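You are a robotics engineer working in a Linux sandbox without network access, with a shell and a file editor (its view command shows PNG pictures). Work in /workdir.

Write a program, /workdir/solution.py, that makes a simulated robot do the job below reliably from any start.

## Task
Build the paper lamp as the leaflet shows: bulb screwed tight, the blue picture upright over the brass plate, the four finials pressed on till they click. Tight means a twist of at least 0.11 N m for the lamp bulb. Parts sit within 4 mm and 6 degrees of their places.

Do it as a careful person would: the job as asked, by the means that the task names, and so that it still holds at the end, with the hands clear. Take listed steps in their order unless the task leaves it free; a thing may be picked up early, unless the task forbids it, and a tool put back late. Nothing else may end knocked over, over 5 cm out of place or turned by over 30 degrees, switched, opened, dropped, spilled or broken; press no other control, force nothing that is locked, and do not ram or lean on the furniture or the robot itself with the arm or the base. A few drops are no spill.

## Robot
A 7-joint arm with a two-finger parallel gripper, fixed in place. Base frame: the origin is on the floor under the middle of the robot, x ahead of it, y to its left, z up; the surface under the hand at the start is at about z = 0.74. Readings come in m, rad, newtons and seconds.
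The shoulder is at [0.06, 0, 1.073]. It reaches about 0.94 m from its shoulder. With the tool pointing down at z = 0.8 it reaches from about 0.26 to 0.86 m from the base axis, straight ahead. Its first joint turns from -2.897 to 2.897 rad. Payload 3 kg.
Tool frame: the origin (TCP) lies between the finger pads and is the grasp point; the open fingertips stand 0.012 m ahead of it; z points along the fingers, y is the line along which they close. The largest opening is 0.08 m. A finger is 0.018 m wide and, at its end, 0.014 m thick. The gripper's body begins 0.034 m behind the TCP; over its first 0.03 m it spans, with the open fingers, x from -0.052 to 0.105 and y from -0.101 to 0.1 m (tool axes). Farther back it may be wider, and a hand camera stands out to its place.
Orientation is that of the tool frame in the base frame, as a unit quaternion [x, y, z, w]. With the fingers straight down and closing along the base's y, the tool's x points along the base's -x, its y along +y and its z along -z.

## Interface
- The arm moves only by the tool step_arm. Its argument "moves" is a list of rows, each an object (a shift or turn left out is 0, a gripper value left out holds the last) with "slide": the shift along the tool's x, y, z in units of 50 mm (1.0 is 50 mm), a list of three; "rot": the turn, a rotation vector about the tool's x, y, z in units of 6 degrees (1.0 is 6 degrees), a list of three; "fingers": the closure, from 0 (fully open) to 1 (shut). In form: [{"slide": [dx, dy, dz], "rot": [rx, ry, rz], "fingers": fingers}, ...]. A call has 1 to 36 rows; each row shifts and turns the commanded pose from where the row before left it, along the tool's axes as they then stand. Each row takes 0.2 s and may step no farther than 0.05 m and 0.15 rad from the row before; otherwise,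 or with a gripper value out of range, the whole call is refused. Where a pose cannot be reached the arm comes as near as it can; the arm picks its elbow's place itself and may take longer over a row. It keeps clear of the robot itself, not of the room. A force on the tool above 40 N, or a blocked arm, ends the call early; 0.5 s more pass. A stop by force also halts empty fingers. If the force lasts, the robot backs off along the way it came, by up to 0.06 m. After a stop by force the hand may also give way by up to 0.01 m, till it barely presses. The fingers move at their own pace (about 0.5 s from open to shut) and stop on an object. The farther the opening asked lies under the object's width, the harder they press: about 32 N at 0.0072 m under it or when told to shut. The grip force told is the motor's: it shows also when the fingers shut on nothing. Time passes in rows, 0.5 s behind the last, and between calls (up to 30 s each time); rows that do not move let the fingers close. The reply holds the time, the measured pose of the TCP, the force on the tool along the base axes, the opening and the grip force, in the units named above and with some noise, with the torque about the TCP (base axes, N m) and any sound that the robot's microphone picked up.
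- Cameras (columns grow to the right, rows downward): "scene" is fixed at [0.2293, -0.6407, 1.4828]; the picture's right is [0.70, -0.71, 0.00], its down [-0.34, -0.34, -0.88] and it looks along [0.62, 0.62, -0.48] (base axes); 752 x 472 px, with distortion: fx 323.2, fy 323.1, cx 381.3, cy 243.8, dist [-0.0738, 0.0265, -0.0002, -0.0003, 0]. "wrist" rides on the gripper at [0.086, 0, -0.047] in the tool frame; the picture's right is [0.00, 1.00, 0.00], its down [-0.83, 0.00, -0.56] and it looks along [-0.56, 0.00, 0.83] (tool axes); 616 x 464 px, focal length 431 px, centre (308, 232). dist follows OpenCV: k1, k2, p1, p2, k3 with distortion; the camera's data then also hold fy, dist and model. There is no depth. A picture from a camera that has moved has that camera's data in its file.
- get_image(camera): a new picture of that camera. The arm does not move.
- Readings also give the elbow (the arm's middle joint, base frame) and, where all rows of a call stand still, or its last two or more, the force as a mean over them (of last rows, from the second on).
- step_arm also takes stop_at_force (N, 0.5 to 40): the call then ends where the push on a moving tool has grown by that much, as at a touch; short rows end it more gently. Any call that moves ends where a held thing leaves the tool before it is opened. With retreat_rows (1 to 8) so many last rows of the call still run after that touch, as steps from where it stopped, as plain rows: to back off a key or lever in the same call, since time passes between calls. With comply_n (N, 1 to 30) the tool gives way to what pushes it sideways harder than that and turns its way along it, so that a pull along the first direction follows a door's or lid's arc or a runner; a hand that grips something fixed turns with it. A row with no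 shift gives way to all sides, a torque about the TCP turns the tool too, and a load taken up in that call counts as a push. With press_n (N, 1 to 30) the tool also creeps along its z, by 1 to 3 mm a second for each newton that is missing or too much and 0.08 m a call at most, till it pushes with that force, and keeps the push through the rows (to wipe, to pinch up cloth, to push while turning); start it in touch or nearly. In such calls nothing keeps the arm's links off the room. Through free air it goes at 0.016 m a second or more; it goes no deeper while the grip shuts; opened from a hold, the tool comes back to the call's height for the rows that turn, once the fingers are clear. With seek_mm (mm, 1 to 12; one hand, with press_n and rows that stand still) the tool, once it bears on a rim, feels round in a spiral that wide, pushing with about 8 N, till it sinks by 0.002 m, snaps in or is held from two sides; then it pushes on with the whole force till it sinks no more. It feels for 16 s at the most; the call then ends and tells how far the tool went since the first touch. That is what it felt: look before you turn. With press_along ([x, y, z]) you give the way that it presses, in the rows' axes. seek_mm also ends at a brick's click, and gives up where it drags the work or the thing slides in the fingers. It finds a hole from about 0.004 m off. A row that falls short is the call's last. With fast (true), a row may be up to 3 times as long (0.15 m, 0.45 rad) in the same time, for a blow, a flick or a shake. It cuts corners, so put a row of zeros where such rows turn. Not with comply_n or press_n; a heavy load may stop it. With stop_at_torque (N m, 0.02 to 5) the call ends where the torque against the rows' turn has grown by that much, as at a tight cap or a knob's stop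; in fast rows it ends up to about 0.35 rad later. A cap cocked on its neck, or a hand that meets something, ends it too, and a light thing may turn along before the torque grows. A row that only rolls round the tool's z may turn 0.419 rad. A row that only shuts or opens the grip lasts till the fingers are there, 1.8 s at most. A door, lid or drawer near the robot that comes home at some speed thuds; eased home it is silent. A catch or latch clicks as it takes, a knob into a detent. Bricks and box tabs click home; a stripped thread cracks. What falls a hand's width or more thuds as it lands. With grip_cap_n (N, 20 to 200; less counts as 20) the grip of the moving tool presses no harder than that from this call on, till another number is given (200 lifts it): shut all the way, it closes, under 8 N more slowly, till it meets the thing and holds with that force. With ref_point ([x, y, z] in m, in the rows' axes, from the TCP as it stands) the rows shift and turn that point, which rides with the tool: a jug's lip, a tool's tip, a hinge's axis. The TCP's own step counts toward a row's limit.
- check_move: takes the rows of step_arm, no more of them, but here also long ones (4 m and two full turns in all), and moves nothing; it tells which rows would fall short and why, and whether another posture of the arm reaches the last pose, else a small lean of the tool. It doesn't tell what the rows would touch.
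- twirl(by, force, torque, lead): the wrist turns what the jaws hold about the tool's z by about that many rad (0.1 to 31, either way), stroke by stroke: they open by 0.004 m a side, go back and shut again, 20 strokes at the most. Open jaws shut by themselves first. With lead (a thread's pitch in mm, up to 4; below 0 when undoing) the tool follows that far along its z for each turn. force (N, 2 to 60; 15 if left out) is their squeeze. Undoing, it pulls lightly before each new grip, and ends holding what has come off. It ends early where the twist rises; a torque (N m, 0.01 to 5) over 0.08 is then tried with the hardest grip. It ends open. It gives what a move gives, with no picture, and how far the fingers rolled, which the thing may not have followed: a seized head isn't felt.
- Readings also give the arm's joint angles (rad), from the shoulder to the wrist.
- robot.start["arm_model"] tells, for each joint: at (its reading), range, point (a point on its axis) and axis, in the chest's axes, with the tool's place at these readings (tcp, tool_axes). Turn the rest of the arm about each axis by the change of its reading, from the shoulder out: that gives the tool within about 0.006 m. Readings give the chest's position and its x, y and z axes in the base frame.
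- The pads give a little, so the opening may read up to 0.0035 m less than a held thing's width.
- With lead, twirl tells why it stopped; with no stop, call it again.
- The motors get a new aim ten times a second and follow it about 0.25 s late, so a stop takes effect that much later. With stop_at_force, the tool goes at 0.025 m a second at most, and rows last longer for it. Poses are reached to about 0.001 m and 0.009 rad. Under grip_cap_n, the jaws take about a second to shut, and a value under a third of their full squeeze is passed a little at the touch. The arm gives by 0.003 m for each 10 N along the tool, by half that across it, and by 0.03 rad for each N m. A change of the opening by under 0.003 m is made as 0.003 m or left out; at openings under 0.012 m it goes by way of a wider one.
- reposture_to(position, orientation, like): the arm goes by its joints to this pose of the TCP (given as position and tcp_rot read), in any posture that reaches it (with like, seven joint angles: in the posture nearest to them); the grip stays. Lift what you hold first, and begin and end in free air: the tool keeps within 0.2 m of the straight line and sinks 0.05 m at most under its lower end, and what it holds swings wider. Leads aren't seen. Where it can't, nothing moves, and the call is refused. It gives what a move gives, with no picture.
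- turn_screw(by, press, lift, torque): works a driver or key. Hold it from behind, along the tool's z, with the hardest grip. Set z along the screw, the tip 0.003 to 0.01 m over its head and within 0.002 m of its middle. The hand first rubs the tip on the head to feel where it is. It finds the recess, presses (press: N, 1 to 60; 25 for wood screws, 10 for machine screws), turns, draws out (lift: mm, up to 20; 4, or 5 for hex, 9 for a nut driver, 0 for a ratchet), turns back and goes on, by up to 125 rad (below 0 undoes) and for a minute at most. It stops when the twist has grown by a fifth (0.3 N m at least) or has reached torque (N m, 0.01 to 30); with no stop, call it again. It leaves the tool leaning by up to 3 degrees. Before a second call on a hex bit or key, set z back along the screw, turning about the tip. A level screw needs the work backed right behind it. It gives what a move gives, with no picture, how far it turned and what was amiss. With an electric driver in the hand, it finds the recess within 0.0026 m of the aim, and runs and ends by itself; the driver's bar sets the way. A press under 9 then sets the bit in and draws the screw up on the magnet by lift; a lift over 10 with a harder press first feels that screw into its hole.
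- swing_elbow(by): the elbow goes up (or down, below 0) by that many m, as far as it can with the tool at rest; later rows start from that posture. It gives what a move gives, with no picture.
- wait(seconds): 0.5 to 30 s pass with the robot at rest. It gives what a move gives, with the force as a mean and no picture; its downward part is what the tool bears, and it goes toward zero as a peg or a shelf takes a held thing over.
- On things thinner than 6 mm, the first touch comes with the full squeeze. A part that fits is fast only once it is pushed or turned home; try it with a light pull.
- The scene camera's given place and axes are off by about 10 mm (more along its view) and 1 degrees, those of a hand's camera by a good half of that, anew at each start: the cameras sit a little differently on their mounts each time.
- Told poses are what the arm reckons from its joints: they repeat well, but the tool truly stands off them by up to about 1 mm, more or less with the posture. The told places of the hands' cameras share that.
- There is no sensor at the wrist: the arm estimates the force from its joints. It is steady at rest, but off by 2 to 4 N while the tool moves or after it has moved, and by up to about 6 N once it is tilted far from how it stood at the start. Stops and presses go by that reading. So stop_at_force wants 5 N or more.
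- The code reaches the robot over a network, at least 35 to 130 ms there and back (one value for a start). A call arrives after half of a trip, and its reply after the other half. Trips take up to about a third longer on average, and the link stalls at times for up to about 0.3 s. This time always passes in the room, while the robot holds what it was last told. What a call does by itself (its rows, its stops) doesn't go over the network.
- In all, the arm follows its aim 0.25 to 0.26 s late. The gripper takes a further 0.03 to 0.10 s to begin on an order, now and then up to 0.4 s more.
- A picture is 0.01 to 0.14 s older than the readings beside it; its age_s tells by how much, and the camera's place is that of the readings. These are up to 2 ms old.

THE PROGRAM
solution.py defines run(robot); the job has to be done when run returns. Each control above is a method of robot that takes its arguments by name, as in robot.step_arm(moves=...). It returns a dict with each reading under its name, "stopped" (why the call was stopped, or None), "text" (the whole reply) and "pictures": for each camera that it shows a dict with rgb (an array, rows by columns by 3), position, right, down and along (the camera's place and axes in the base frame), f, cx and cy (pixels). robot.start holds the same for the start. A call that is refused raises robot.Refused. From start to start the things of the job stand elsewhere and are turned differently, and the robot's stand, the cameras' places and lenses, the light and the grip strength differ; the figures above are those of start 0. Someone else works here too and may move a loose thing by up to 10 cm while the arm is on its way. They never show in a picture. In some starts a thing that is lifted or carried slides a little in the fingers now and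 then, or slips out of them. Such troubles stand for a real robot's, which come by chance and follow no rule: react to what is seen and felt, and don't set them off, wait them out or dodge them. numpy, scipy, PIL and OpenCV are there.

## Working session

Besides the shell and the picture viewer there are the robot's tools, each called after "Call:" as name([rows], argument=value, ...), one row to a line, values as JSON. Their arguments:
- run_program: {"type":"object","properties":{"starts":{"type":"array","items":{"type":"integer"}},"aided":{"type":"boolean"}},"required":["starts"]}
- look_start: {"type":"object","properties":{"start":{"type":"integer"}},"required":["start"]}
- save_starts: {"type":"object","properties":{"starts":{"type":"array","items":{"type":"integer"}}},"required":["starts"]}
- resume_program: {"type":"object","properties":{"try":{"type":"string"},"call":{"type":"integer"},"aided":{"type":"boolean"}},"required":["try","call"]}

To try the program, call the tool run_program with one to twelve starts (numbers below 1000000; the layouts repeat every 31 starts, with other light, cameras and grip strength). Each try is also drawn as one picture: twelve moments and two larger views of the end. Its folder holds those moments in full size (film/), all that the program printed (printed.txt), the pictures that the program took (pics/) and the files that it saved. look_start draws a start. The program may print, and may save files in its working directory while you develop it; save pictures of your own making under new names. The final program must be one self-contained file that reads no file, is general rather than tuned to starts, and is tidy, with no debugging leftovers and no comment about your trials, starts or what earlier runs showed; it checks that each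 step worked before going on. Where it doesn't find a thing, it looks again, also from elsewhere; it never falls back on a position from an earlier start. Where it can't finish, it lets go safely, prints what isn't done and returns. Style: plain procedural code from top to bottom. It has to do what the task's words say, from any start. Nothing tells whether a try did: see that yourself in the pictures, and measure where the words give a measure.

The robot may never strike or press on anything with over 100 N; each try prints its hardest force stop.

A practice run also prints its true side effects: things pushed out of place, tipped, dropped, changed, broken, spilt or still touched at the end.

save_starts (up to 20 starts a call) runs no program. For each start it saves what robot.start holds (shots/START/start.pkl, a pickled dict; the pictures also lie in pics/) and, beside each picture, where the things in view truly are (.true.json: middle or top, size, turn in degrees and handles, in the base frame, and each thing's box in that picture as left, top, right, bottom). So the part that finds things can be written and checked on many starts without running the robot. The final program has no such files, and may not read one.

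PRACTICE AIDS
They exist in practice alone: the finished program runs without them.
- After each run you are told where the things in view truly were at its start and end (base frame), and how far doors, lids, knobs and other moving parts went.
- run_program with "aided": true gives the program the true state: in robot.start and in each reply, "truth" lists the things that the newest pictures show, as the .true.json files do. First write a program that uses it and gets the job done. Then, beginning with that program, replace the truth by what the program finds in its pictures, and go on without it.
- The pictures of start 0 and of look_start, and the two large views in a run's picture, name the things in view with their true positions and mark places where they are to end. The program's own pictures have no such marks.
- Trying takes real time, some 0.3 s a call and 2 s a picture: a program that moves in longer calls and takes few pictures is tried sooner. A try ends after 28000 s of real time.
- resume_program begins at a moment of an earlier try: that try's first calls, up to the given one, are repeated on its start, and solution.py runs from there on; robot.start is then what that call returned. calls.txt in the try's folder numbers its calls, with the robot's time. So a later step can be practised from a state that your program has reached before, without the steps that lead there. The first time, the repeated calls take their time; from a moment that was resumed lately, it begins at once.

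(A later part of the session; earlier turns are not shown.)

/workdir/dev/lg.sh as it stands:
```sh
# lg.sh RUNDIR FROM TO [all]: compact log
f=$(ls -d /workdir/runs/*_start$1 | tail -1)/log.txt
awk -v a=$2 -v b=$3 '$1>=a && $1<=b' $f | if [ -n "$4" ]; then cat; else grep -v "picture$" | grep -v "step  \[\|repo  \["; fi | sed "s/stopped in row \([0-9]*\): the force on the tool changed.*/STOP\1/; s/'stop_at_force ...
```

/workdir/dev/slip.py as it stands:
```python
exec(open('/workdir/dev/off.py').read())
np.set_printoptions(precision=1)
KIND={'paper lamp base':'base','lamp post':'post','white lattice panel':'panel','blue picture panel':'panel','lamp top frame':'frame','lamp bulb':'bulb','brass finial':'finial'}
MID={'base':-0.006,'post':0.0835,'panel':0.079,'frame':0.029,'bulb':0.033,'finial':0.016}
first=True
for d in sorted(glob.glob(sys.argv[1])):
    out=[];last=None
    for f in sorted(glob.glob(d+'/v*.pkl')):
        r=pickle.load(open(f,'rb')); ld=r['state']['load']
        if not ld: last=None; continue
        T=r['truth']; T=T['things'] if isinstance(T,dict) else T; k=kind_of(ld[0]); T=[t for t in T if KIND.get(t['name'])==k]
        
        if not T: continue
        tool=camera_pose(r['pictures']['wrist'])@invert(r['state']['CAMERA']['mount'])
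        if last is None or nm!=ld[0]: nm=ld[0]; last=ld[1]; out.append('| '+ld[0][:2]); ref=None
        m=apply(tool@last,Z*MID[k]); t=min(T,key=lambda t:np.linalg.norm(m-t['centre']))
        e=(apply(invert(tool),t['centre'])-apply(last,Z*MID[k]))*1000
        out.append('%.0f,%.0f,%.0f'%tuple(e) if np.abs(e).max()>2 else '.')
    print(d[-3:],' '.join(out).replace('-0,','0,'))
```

```bash
cd /workdir; bash dev/lg.sh 219 535 553 all | cut -c1-200; bash dev/lg.sh 219 600 676 | cut -c1-140 | tail -12; echo; bash dev/lg.sh 222 855 875 all | cut -c1-150; bash dev/lg.sh 235 812 822 all | cut -c1-150; grep "SITE\|PUT DOWN\|TAKE base" runs/025_start232/log.txt; python3 dev/slip.py 'runs/025*' | sed 's/| .. \. \. //g; s/| .. \. //g; s/| .. [-0-2]*,[-0-2]*,[-0-2]* //g'; grep -h -B4 slipped runs/025_start2{23,32}/log.txt | cut -c1-170
```

```text
 536.9 #273 picture
 536.9 follow base True [(0.99, 1175)] e-t [ 0.23 1.04 -0.08] dyaw 0.2 tilt 0.0 true 0
 536.9 sits panel:1 True (1.0, 205)
 536.9 TAKE panel:2 at [ 714.69 -270.15 745.99] lean 0 skew 0 w 30
 536.9 #274 step [ 524.7 57.7 1135.1] F [ 1. 0. -1.] g 30.4 
 538.7 #275 repo [ 714.6 -270.3 967.9] F [ 0. -0. 0.] g 30.4 
 541.0 #276 step [ 715. -270.2 933.3] F [-1. 0. -0.] g 30.4 
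 542.0 #277 step {saf: 10} [ 715.2 -270.2 897.9] F [-1. 0. -0.] g 30.4 
 544.2 #278 step [ 715.2 -270.2 897.9] F [-1. 0. -0.] g 4.4 
 545.2 #279 step [ 714.8 -270. 938. ] F [ 2. -0. -2.] g 4.0 
 546.8 #280 step [ 714.5 -270.2 1159.7] F [-1. 1. -2.] g 4.0 
 549.2 #281 repo [ 643.6 -41.2 1167.8] F [-1. 3. 1.] g 0.0 ['heard: thud', 'stopped: the held thing left the tool; the commanded pose is now the measur']
 551.3 #282 step [ 644.3 -44.9 1166.9] F [-0. -0. -1.] g 30.0 
 552.3 PRINT Trouble: the panel slipped out of the fingers.
 552.3 #283 repo [ 470.9 99.2 1211.3] F [ 1. 1. -1.] g 30.0 
 629.0 sits panel:3 True (0.98, 176)
 629.0 PRINT Trouble: a part is not to be seen.
 655.9 follow base True [(0.8, 3113)] 
 655.9 follow frame True [(0.96, 2723)] 
 655.9 follow finial:0 True [(0.78, 184)] 
 655.9 follow finial:1 True [(0.95, 142)] 
 655.9 follow finial:2 True [(0.81, 127)] 
 655.9 follow finial:3 True [(0.92, 198)] 
 663.8 follow panel:2 True [(0.53, 128)] e-t [102.07 1.35 -0.01] dyaw -0.1 tilt 0.0 true 2
 663.8 TAKE panel:2 at [ 715.07 -268.65 745.99] lean 0 skew 0 w 30
 669.1 #359 step {saf: 10} [ 714.6 -268.2 898.1] F [ 0. -1. 1.] g 30.4 
 674.4 PRINT Trouble: the fingers did not get hold of the panel.

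 858.2 #464 step [485.5 -43.3 805.7] F [-1. 0. 2.] g 33.7 
 860.5 #466 picture
 860.5 follow finial:2 True [(0.83, 149)] e-t [-0.29 0.36 -0.01] dyaw 179.0 tilt 90.0 true 91
 860.5 #467 step [487.9 -17.4 781.7] F [-0. -0. 1.] g 33.7 
 861.6 #468 step {saf: 10} [490.4 7.3 756.7] F [-3. -1. 1.] g 33.7 
 863.8 #469 step [490.3 7.2 756.7] F [-3. -1. 1.] g 17.0 
 864.7 #470 step [490.4 7. 797.4] F [-1. -0. 0.] g 17.0 
 866.3 #471 step [ 490.3 7.2 1039.5] F [-1. -1. 1.] g 17.0 
 868.9 #472 repo [ 502.6 29.1 1040. ] F [-2. -0. 1.] g 17.0 
 870.4 #473 repo [ 508.3 37.5 1040.2] F [-3. 1. 1.] g 17.0 
 872.1 #474 repo [ 533.6 36. 1040. ] F [-1. -1. 1.] g 17.0 
 874.2 PRINT Trouble: the robot refused a move (it found no way there; nothing moved).
 874.2 PUT DOWN [492.47 25.26 748.99]
 874.2 #476 repo [490.3 7.1 919.8] F [-1. 0. 1.] g 17.0 
 814.1 #434 picture
 814.1 follow finial:0 True [(0.99, 178)] e-t [-0.16 -0.11 -0.01] dyaw -95.5 tilt 90.0 true 90
 814.1 #435 step [ 436.2 -162.7 789.8] F [ 3. -1. 2.] g 34.4 
 815.2 #436 step {saf: 10} [ 427.1 -163.1 756.3] F [ 1. -1. 2.] g 34.4 
 817.4 #437 step [ 427.2 -163.1 756.4] F [ 1. -1. 2.] g 0.0 
 818.4 #438 step [ 427.2 -163.1 756.4] F [ 1. -1. 2.] g 34.0 
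 819.4 #439 step [ 444.9 -161.7 823.7] F [ 1. -1. 0.] g 34.0 
 820.6 PRINT Trouble: the fingers did not get hold of the finial.
 820.6 #440 repo [ 470.7 99.7 1210.7] F [-0. 2. -0.] g 34.0 
  87.0 SITE [720.06 137.75 773.15] from [650.49 152.73 773.15]
  87.0 TAKE base at [650.49 152.73 773.15] lean 0 skew 0 w 52
 106.1 PUT DOWN [720.06 137.75 773.15]
 840.4 PUT DOWN [537.56 140.67 749.  ]
219 | pa .
220 | fi .
221 | pa 0,0,5 | fi 3,2,-0 | fi -1,2,2
222 | fi .
223 | pa 0,-1,4 | pa 1,0,5 | pa 1,0,3 | fi 1,-2,5 | fi .
225 | fi .
229 | fi 3,0,2 | fi .
232 | pa 2,-1,6 | fi .
233 | fi .
235 | fi .
246 | bu -3,-1,2 | po -3,-2,-0 | po -3,-2,0 | fi 1,-1,-3 | fi 2,-3,-3 | fi 1,-2,3
247 | fi .
 426.0   #194 step {'stop_at_force': 10} [750.2 365.3 918.8] F [-0. -1. -1.] g 35.7 
 428.0   #195 step  [750.2 365.4 918.9] F [-0. -0. -1.] g 19.7 
 429.0   #196 step  [750.2 365.4 959.2] F [ 0. -2. -0.] g 0.0 ['stopped in row 5: the held thing left the tool; the commanded pose is now t']
 430.7   #197 step  [750.1 365.4 959.1] F [-0. -1. -1.] g 36.0 
 431.7 PRINT Trouble: the post slipped out of the fingers.
--
 784.8   #425 step {'stop_at_force': 10} [578.  -28.  754.3] F [ 1.  2. -3.] g 50.4 
 786.9   #426 step  [577.9 -28.  754.1] F [ 1.  2. -3.] g 31.7 
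 787.9   #427 step  [577.4 -28.3 793.6] F [-0.  2. -0.] g 0.0 ['stopped in row 5: the held thing left the tool; the commanded pose is now t']
 789.5   #428 step  [577.4 -28.4 793.5] F [-0.  2. -0.] g 50.2 
 790.7 PRINT Trouble: the finial slipped out of the fingers.
```

View /workdir/runs/025_start219/film.png

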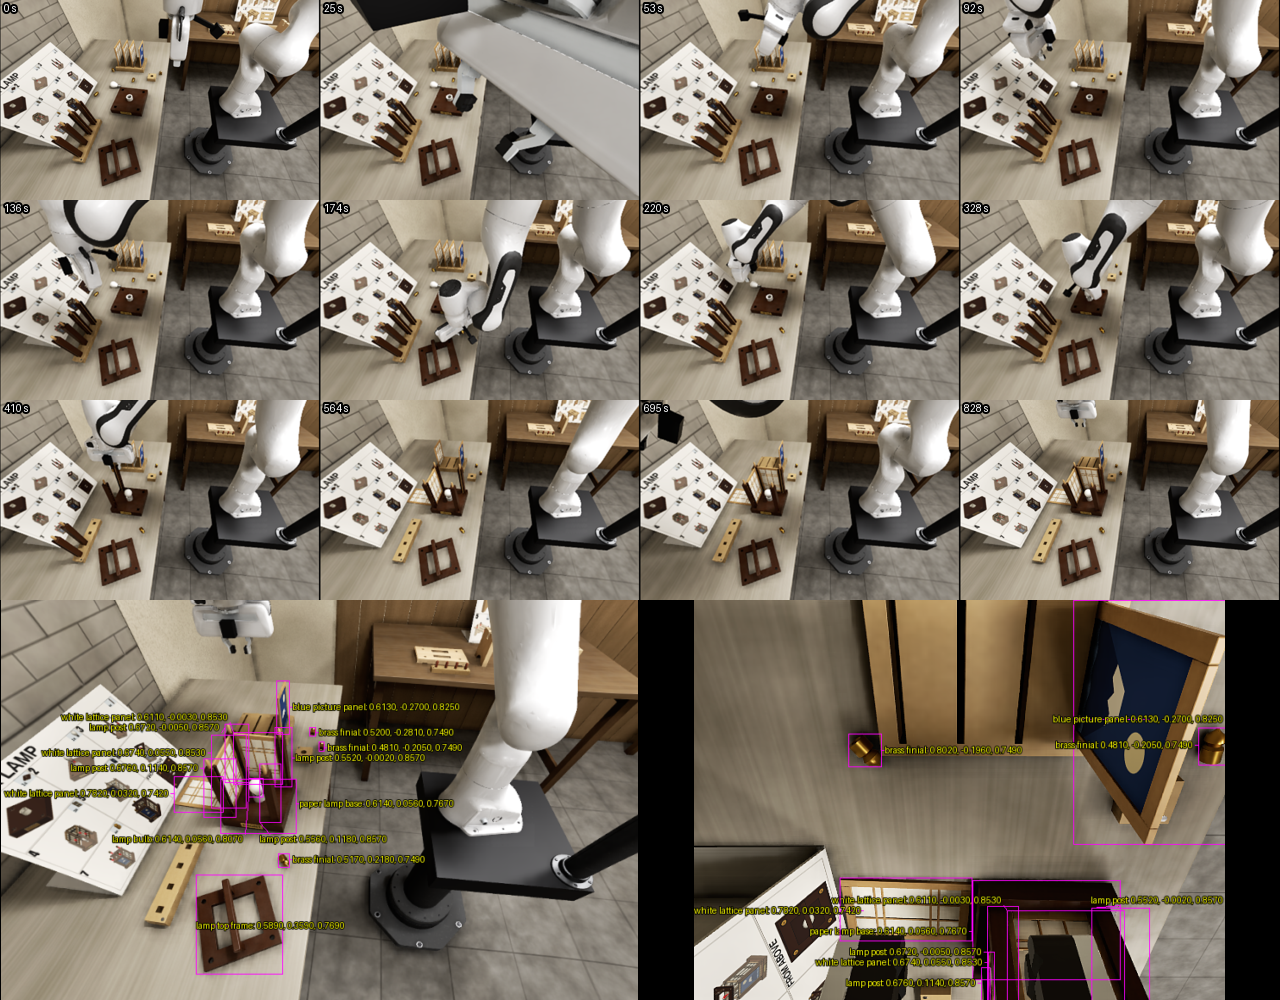

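```bash
cd /workdir && wc -l src/*.py && cat src/00_head.py src/10_plan.py
```

```text
  164 src/00_head.py
  130 src/10_plan.py
  134 src/20_move.py
  275 src/30_see.py
  224 src/40_stock.py
  274 src/50_handle.py
  265 src/60_job.py
 1466 total
"""Builds the paper lamp: bulb, four posts, three lattice panels, the picture, the top frame, four finials.

Every pose is a 4 x 4 matrix in the robot's base frame; lengths are in metres and angles in radians.
"""
from contextlib import suppress

import cv2
import numpy as np
from scipy import ndimage
from scipy.spatial.transform import Rotation

X, Y, Z = np.eye(3)
DEG = np.pi / 180
QUARTER = np.pi / 2
TABLE = 0.74
POSTS, PANELS, FINIALS = ([f"{kind}:{index}" for index in range(4)] for kind in ("post", "panel", "finial"))
PARTS = ["bulb", *POSTS, *PANELS, "frame", *FINIALS]

STATE = {}    # the robot, its last reply, the commanded pose and what the hand holds
ARM = {}      # the arm's joint axes and limits
CAMERA = {}   # the wrist camera's mount, the error of that mount and the colour cast
WORLD = {}    # name -> pose of everything on the table; a name is a kind, or "kind:number"
HOMES = {}    # name -> the pose from which a thing was last taken, or where it was last seen
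BUILT = {}    # name -> pose relative to the lamp's base, for the parts that are in place


class Trouble(Exception):
    """A step did not come off; it may be tried again after a new look."""


class NoWay(Trouble):
    """The arm cannot get to a pose without meeting something."""


# ---------------------------------------------------------------- poses

def unit(v):
    return v / np.maximum(np.linalg.norm(v, axis=-1, keepdims=True), 1e-12)


def pose_of(rotation, place):
    pose = np.eye(4)
    pose[:3, :3], pose[:3, 3] = rotation, place
    return pose


def shift(v):
    return pose_of(np.eye(3), v)


def turn(v):
    return pose_of(Rotation.from_rotvec(v).as_matrix(), 0)


def upright(x, y, z, yaw):
    return shift((x, y, z)) @ turn(Z * yaw)


def invert(pose):
    return pose_of(pose[:3, :3].T, -pose[:3, :3].T @ pose[:3, 3])


def apply(pose, points):
    return np.asarray(points) @ pose[:3, :3].T + pose[:3, 3]


def yaw_of(pose):
    return np.arctan2(pose[1, 0], pose[0, 0])


def heading(yaw):
    return np.array([np.cos(yaw), np.sin(yaw), 0])


def wrap(angle, period=2 * np.pi):
    return (angle + period / 2) % period - period / 2


def apart(a, b):
    return np.linalg.norm(a[:3, 3] - b[:3, 3])


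def angle_between(a, b):
    return Rotation.from_matrix(a[:3, :3].T @ b[:3, :3]).magnitude()


def from_above(place, yaw, pitch=0.0):
    """Fingers down and the camera behind them as seen along yaw; pitch swings the fingers ahead."""
    return upright(*place, yaw) @ turn(Y * (np.pi - pitch))


def kind_of(name):
    return name.split(":")[0]


# ---------------------------------------------------------------- the kit

def solid(colour, profile, sides=32, stretch=(1, 1), at=(0, 0)):
    """A body with a regular section round z, from its profile of (height, radius) in millimetres."""
    angles = (np.arange(sides + 1) + 0.5) * 2 * np.pi / sides
    ring = np.stack([np.cos(angles), np.sin(angles)], 1) * stretch / np.cos(np.pi / sides)
    return colour, np.array([[(*(radius * point + at), height) for point in ring] for height, radius in profile]) / 1000


def cuboid(colour, half_x, half_y, low, high, at=(0, 0)):
    return solid(colour, [(low, 0), (low, 1), (high, 1), (high, 0)], 4, (half_x, half_y), at)


CORNERS = np.array([(-1, -1), (1, -1), (1, 1), (-1, 1)])
GLOBE = [(47 - 19 * np.cos(angle), 19 * np.sin(angle)) for angle in np.linspace(62, 180, 11) * DEG]

# The base, the racks and the block have their origin on top, a post where its shoulder rests, the others
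# at their bottom. The brass plate and the face of a panel look along -y; a post's grooves open to +x and +y.
SOLIDS = {
    "base": [cuboid("dark", 80, 80, -30, 0), solid("white", [(0, 16.2), (21, 16.2), (21, 0)]),
             *(cuboid("black", 6.4, 6.4, -0.1, 0, 60 * corner) for corner in CORNERS)],
    "post": [cuboid("dark", 10, 10, 0, 160), solid("wood", [(160, 4), (178, 4), (183, 1.75), (183, 0)]),
             cuboid("wood", 6, 6, -16, 0)],
    "panel": [cuboid("wood", 54, 2.5, 0, 158)],
    "frame": [solid("dark", [(6, 46), (0, 46), (0, 75), (12, 75), (12, 46), (6, 46)], 4), cuboid("dark", 72, 7, 46, 58),
              cuboid("dark", 6, 6, 12, 46, (58, 0)), cuboid("dark", 6, 6, 12, 46, (-58, 0))],
    "finial": [solid("brass", [(0, 0), (0, 9), (13.5, 9), (16.5, 6.3), (21.5, 8.7), (26, 7.7), (30.5, 3), (33.5, 0)])],
    "bulb": [solid("white", [(19, 9), *GLOBE]), solid("steel", [(0, 0), (0, 6), (2, 8.3), (19, 8.3)])],
    "post rack": [cuboid("wood", 22.5, 100, -24, 0)],
    "panel rack": [cuboid("wood", 67.5, 95, -28, 0)],
    "block": [cuboid("wood", 25, 25, -24, 0)],
    "leaflet": [cuboid("white", 211, 2, 0, 300)],
    "table": [cuboid("table", 2000, 2000, -200, 0)],
    "unseen": [cuboid("table", 500, 1000, 0, 265)],     # stands for all things until they have been seen
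    "lamp": [cuboid("table", 92, 92, 0, 265)],          # stands for the finished lamp when planning ahead
}
SHAPES = {kind: [((grid.max((0, 1)) + grid.min((0, 1))) / 2, np.ptp(grid, axis=(0, 1)) / 2) for _, grid in solids]
          for kind, solids in SOLIDS.items()}
SLOTS = (-0.075, -0.025, 0.025, 0.075)
CARRIES = {"base": BUILT, "post rack": {name: shift((0, y, 0)) for name, y in zip(POSTS, SLOTS)},
           "panel rack": {name: shift((0, y, -0.022)) for name, y in zip(PANELS, SLOTS)}}

# The hand without its fingers, as boxes (centre, half sizes): body, connector, camera and its stalk, flange.
HAND = [((0, 0, -0.052), (0.021, 0.102, 0.018)), ((0, 0, -0.118), (0.032, 0.104, 0.05)),
        ((-0.04, 0, -0.067), (0.013, 0.018, 0.023)), ((0.092, 0, -0.057), (0.019, 0.017, 0.02)),
        ((0.055, 0, -0.075), (0.03, 0.007, 0.02)), ((0, 0, -0.16), (0.046, 0.046, 0.06))]
# The last two links, from the middle of the wrist: y is the axis of joint 6, and z that of joint 5 or 7.
FOREARM = [((0, 0, -0.24), (0.06, 0.06, 0.16)), ((0, 0.085, -0.07), (0.052, 0.046, 0.123))]
WRIST = [((0, 0, 0), (0.047, 0.05, 0.047)), ((-0.088, 0, -0.015), (0.046, 0.052, 0.067))]


def with_parts(name, pose):
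    """The poses of a thing and of the parts that it carries, by name."""
    return {name: pose, **{part: pose @ seat for part, seat in CARRIES.get(name, {}).items()}}


def forget(name):
    """Takes a thing, and what it carries, off the table as it is known."""
    if name in WORLD:
        HOMES[name] = WORLD[name]
    for part in with_parts(name, np.eye(4)):
        WORLD.pop(part, None)


def finger_shape(opening):
    return [box for side in (1, -1) for box in (((0, side * (opening / 2 + 0.007), 0), (0.009, 0.007, 0.012)),
                                                ((0, side * (opening / 2 + 0.012), -0.023), (0.0105, 0.012, 0.011)))]


# ---------------------------------------------------------------- reach and clearance

def load_arm(start):
    model, chest = start["arm_model"], pose_of(np.array(start["chest axes"]).T, start["chest position"])
    tool = Rotation.from_matrix(np.array(model["tool_axes"]).T).as_matrix()
    ARM.update(at=np.array(model["at"]), limits=np.array(model["range"]), points=apply(chest, model["point"]),
               axes=unit(np.array(model["axis"]) @ chest[:3, :3].T), tool=chest @ pose_of(tool, model["tcp"]))


def forward(joints):
    """The tool poses, joint places and joint axes for rows of joint angles."""
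    moved, points, axes = np.tile(np.eye(4), (len(joints), 1, 1)), [], []
    for axis, point, angle in zip(ARM["axes"], ARM["points"], (joints - ARM["at"]).T[..., None, None]):
        points.append(moved[:, :3, :3] @ point + moved[:, :3, 3])
        axes.append(moved[:, :3, :3] @ axis)
        cross = np.cross(np.eye(3), axis)
        moved[:, :3, :3] = moved[:, :3, :3] @ (np.eye(3) + np.sin(angle) * cross + (1 - np.cos(angle)) * (cross @ cross))
        moved[:, :3, 3] = points[-1] - moved[:, :3, :3] @ point
    return moved @ ARM["tool"], np.stack(points, 1), np.stack(axes, 1)


def inverse(poses, joints, rounds=12, relax=False):
    """Joint angles for tool poses, from the given ones on; relax also brings the elbow upright."""
    low, high = ARM["limits"].T
    for count in range(rounds):
        tool, points, axes = forward(joints)
        swing = Rotation.from_matrix(poses[:, :3, :3] @ tool[:, :3, :3].transpose(0, 2, 1)).as_rotvec()
        error = np.hstack([poses[:, :3, 3] - tool[:, :3, 3], 0.3 * swing])[..., None]
        rate = np.concatenate([np.cross(axes, tool[:, None, :3, 3] - points), 0.3 * axes], 2)
        pull = (joints * [0, 0, -0.3, 0, -0.05, 0, 0] * (relax and count < rounds - 5))[..., None]
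        step = pull + rate @ np.linalg.solve(rate.transpose(0, 2, 1) @ rate + 2e-4 * np.eye(6),
                                             error - rate.transpose(0, 2, 1) @ pull)
        joints = joints + step[..., 0] * np.minimum(1, 0.5 / (np.abs(step).max(1) + 1e-9))
        joints[:, :6] = np.clip(joints[:, :6], low[:6], high[:6])
    return joints, np.linalg.norm(error[..., 0], axis=1)


def postures(paths):
    """For paths of tool poses (count, length, 4, 4): the best joint angles along each, and their cost."""
    low, high = ARM["limits"].T
    twists = (0, 1.5, -1.5)
    poses = np.concatenate([paths] * len(twists))
    joints = np.tile([0, 0.3, 0, 2.0, 0, 0.8, 0], (len(poses), 1))
    joints[:, 0] = np.arctan2(poses[:, 0, 1, 3], poses[:, 0, 0, 3])
    joints[:, 4] = np.repeat(twists, len(paths))
    off = forward(joints)[0][:, :3, :3].transpose(0, 2, 1) @ poses[:, 0, :3, :3]
    joints[:, 6] = np.arctan2(off[:, 1, 0] - off[:, 0, 1], off[:, 0, 0] + off[:, 1, 1])
    joints, worst = inverse(poses[:, 0], joints, 26, relax=True)
    middle = (low[6] + high[6]) / 2
    joints[:, 6] = middle + wrap(joints[:, 6] - middle)
    along = [joints]
    for index in range(1, paths.shape[1]):
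        joints, error = inverse(poses[:, index], joints, 9)
        along.append(joints)
        worst = np.maximum(worst, error)
    along = np.stack(along, 1)
    room = np.minimum(along - low, high - along).min((1, 2))
    room = np.minimum(room, along[..., 3].min(1) - 0.62)      # the elbow is straight at about 0.47
    cost = 0.1 * np.abs(along[:, 0, [2, 4]]).sum(1) + 0.3 * np.ptp(along, axis=1).max(1) + 2 * np.maximum(0.45 - room, 0)
    cost = np.where((worst < 0.001) & (room > 0.1), cost, np.inf).reshape(len(twists), -1)
    best, each = cost.argmin(0), np.arange(len(paths))
    return along[best * len(paths) + each], cost[best, each]


def boxes_of(shape, poses):
    """The poses (..., boxes, 4, 4) and half sizes of a shape's boxes."""
    return poses[..., None, :, :] @ np.array([shift(centre) for centre, _ in shape]), np.array([half for _, half in shape])


def world_boxes(skip=()):
    parts = [boxes_of(SHAPES[kind_of(name)], pose) for name, pose in WORLD.items() if name not in skip]
    return np.concatenate([part[0] for part in parts]), np.concatenate([part[1] for part in parts])


def gaps(poses, halves, skip):
    """For boxes (count, boxes, 4, 4): how far each stays from the things on the table (5 cm at most)."""
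    fixed, sizes = world_boxes(skip)
    centres = np.einsum("oji,nboj->nboi", fixed[:, :3, :3], poses[:, :, None, :3, 3] - fixed[:, :3, 3])
    rough = np.linalg.norm(np.maximum(np.abs(centres) - sizes, 0), axis=-1) - np.linalg.norm(halves, axis=1)[:, None]
    index, box, other = np.nonzero(rough < 0.05)
    own = (fixed[other, :3, :3].transpose(0, 2, 1) @ poses[index, box, :3, :3]).transpose(0, 2, 1)
    crossed = unit(np.cross(own[:, :, None], np.eye(3)).reshape(-1, 9, 3) + 1e-7 * X)
    axes = np.concatenate([np.broadcast_to(np.eye(3), own.shape), own, crossed], 1)
    spaces = (np.abs(axes @ centres[index, box, other, :, None]) - np.abs(axes) @ sizes[other, :, None]
              - np.abs(axes @ own.transpose(0, 2, 1)) @ halves[box, :, None])
    result = np.full(poses.shape[:2], 0.05)
    np.minimum.at(result, (index, box), spaces.max((1, 2)))
    return result


def hand_gap(tools, opening, skip=(), load=None):
    """The clearance of the hand, and of a load (name, pose in the hand). Fingers may come closer than the rest."""
    gap = gaps(*boxes_of(finger_shape(opening) + HAND, tools), skip)
    gap = np.minimum(5 * gap[:, :4].min(1), gap[:, 4:].min(1))
    if load:
        gap = np.minimum(gap, gaps(*boxes_of(SHAPES[kind_of(load[0])], tools @ load[1]), skip).min(1))
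    return gap


def arm_gap(joints, skip=()):
    """The clearance of the forearm and the wrist."""
    _, points, axes = forward(joints)
    link, result = np.tile(np.eye(4), (len(joints), 1, 1)), []
    for shape, along in ((FOREARM, axes[:, 4]), (WRIST, axes[:, 6])):
        link[:, :3] = np.stack([np.cross(axes[:, 5], along), axes[:, 5], along, points[:, 5]], 2)
        result.append(gaps(*boxes_of(shape, link), skip).min(1))
    return np.minimum(*result)


def rate_paths(paths, opening, skip=(), load=None):
    """The joint angles and a cost for each path of tool poses; the cost is infinite if it is blocked or out of reach."""
    paths = np.array(paths)
    gap = hand_gap(paths.reshape(-1, 4, 4), opening, skip, load).reshape(paths.shape[:2]).min(1)
    joints, cost = np.zeros(paths.shape[:2] + (7,)), np.full(len(paths), np.inf)
    free = np.flatnonzero(gap > 0.003)
    if len(free):
        joints[free], cost[free] = postures(paths[free])
        gap[free] = np.minimum(gap[free], arm_gap(joints[free].reshape(-1, 7), skip).reshape(len(free), -1).min(1))
    return joints, np.where(gap > 0.003, cost + 60 * np.maximum(0.015 - gap, 0), np.inf)


def best_path(paths, penalties, opening, skip=(), load=None):
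    """The index of the best of several paths, and the joint angles along it."""
    joints, cost = rate_paths(paths, opening, skip, load)
    best = int(np.argmin(cost + penalties))
    if np.isinf(cost[best]):
        raise NoWay("the hand has no free way")
    return best, joints[best]
```

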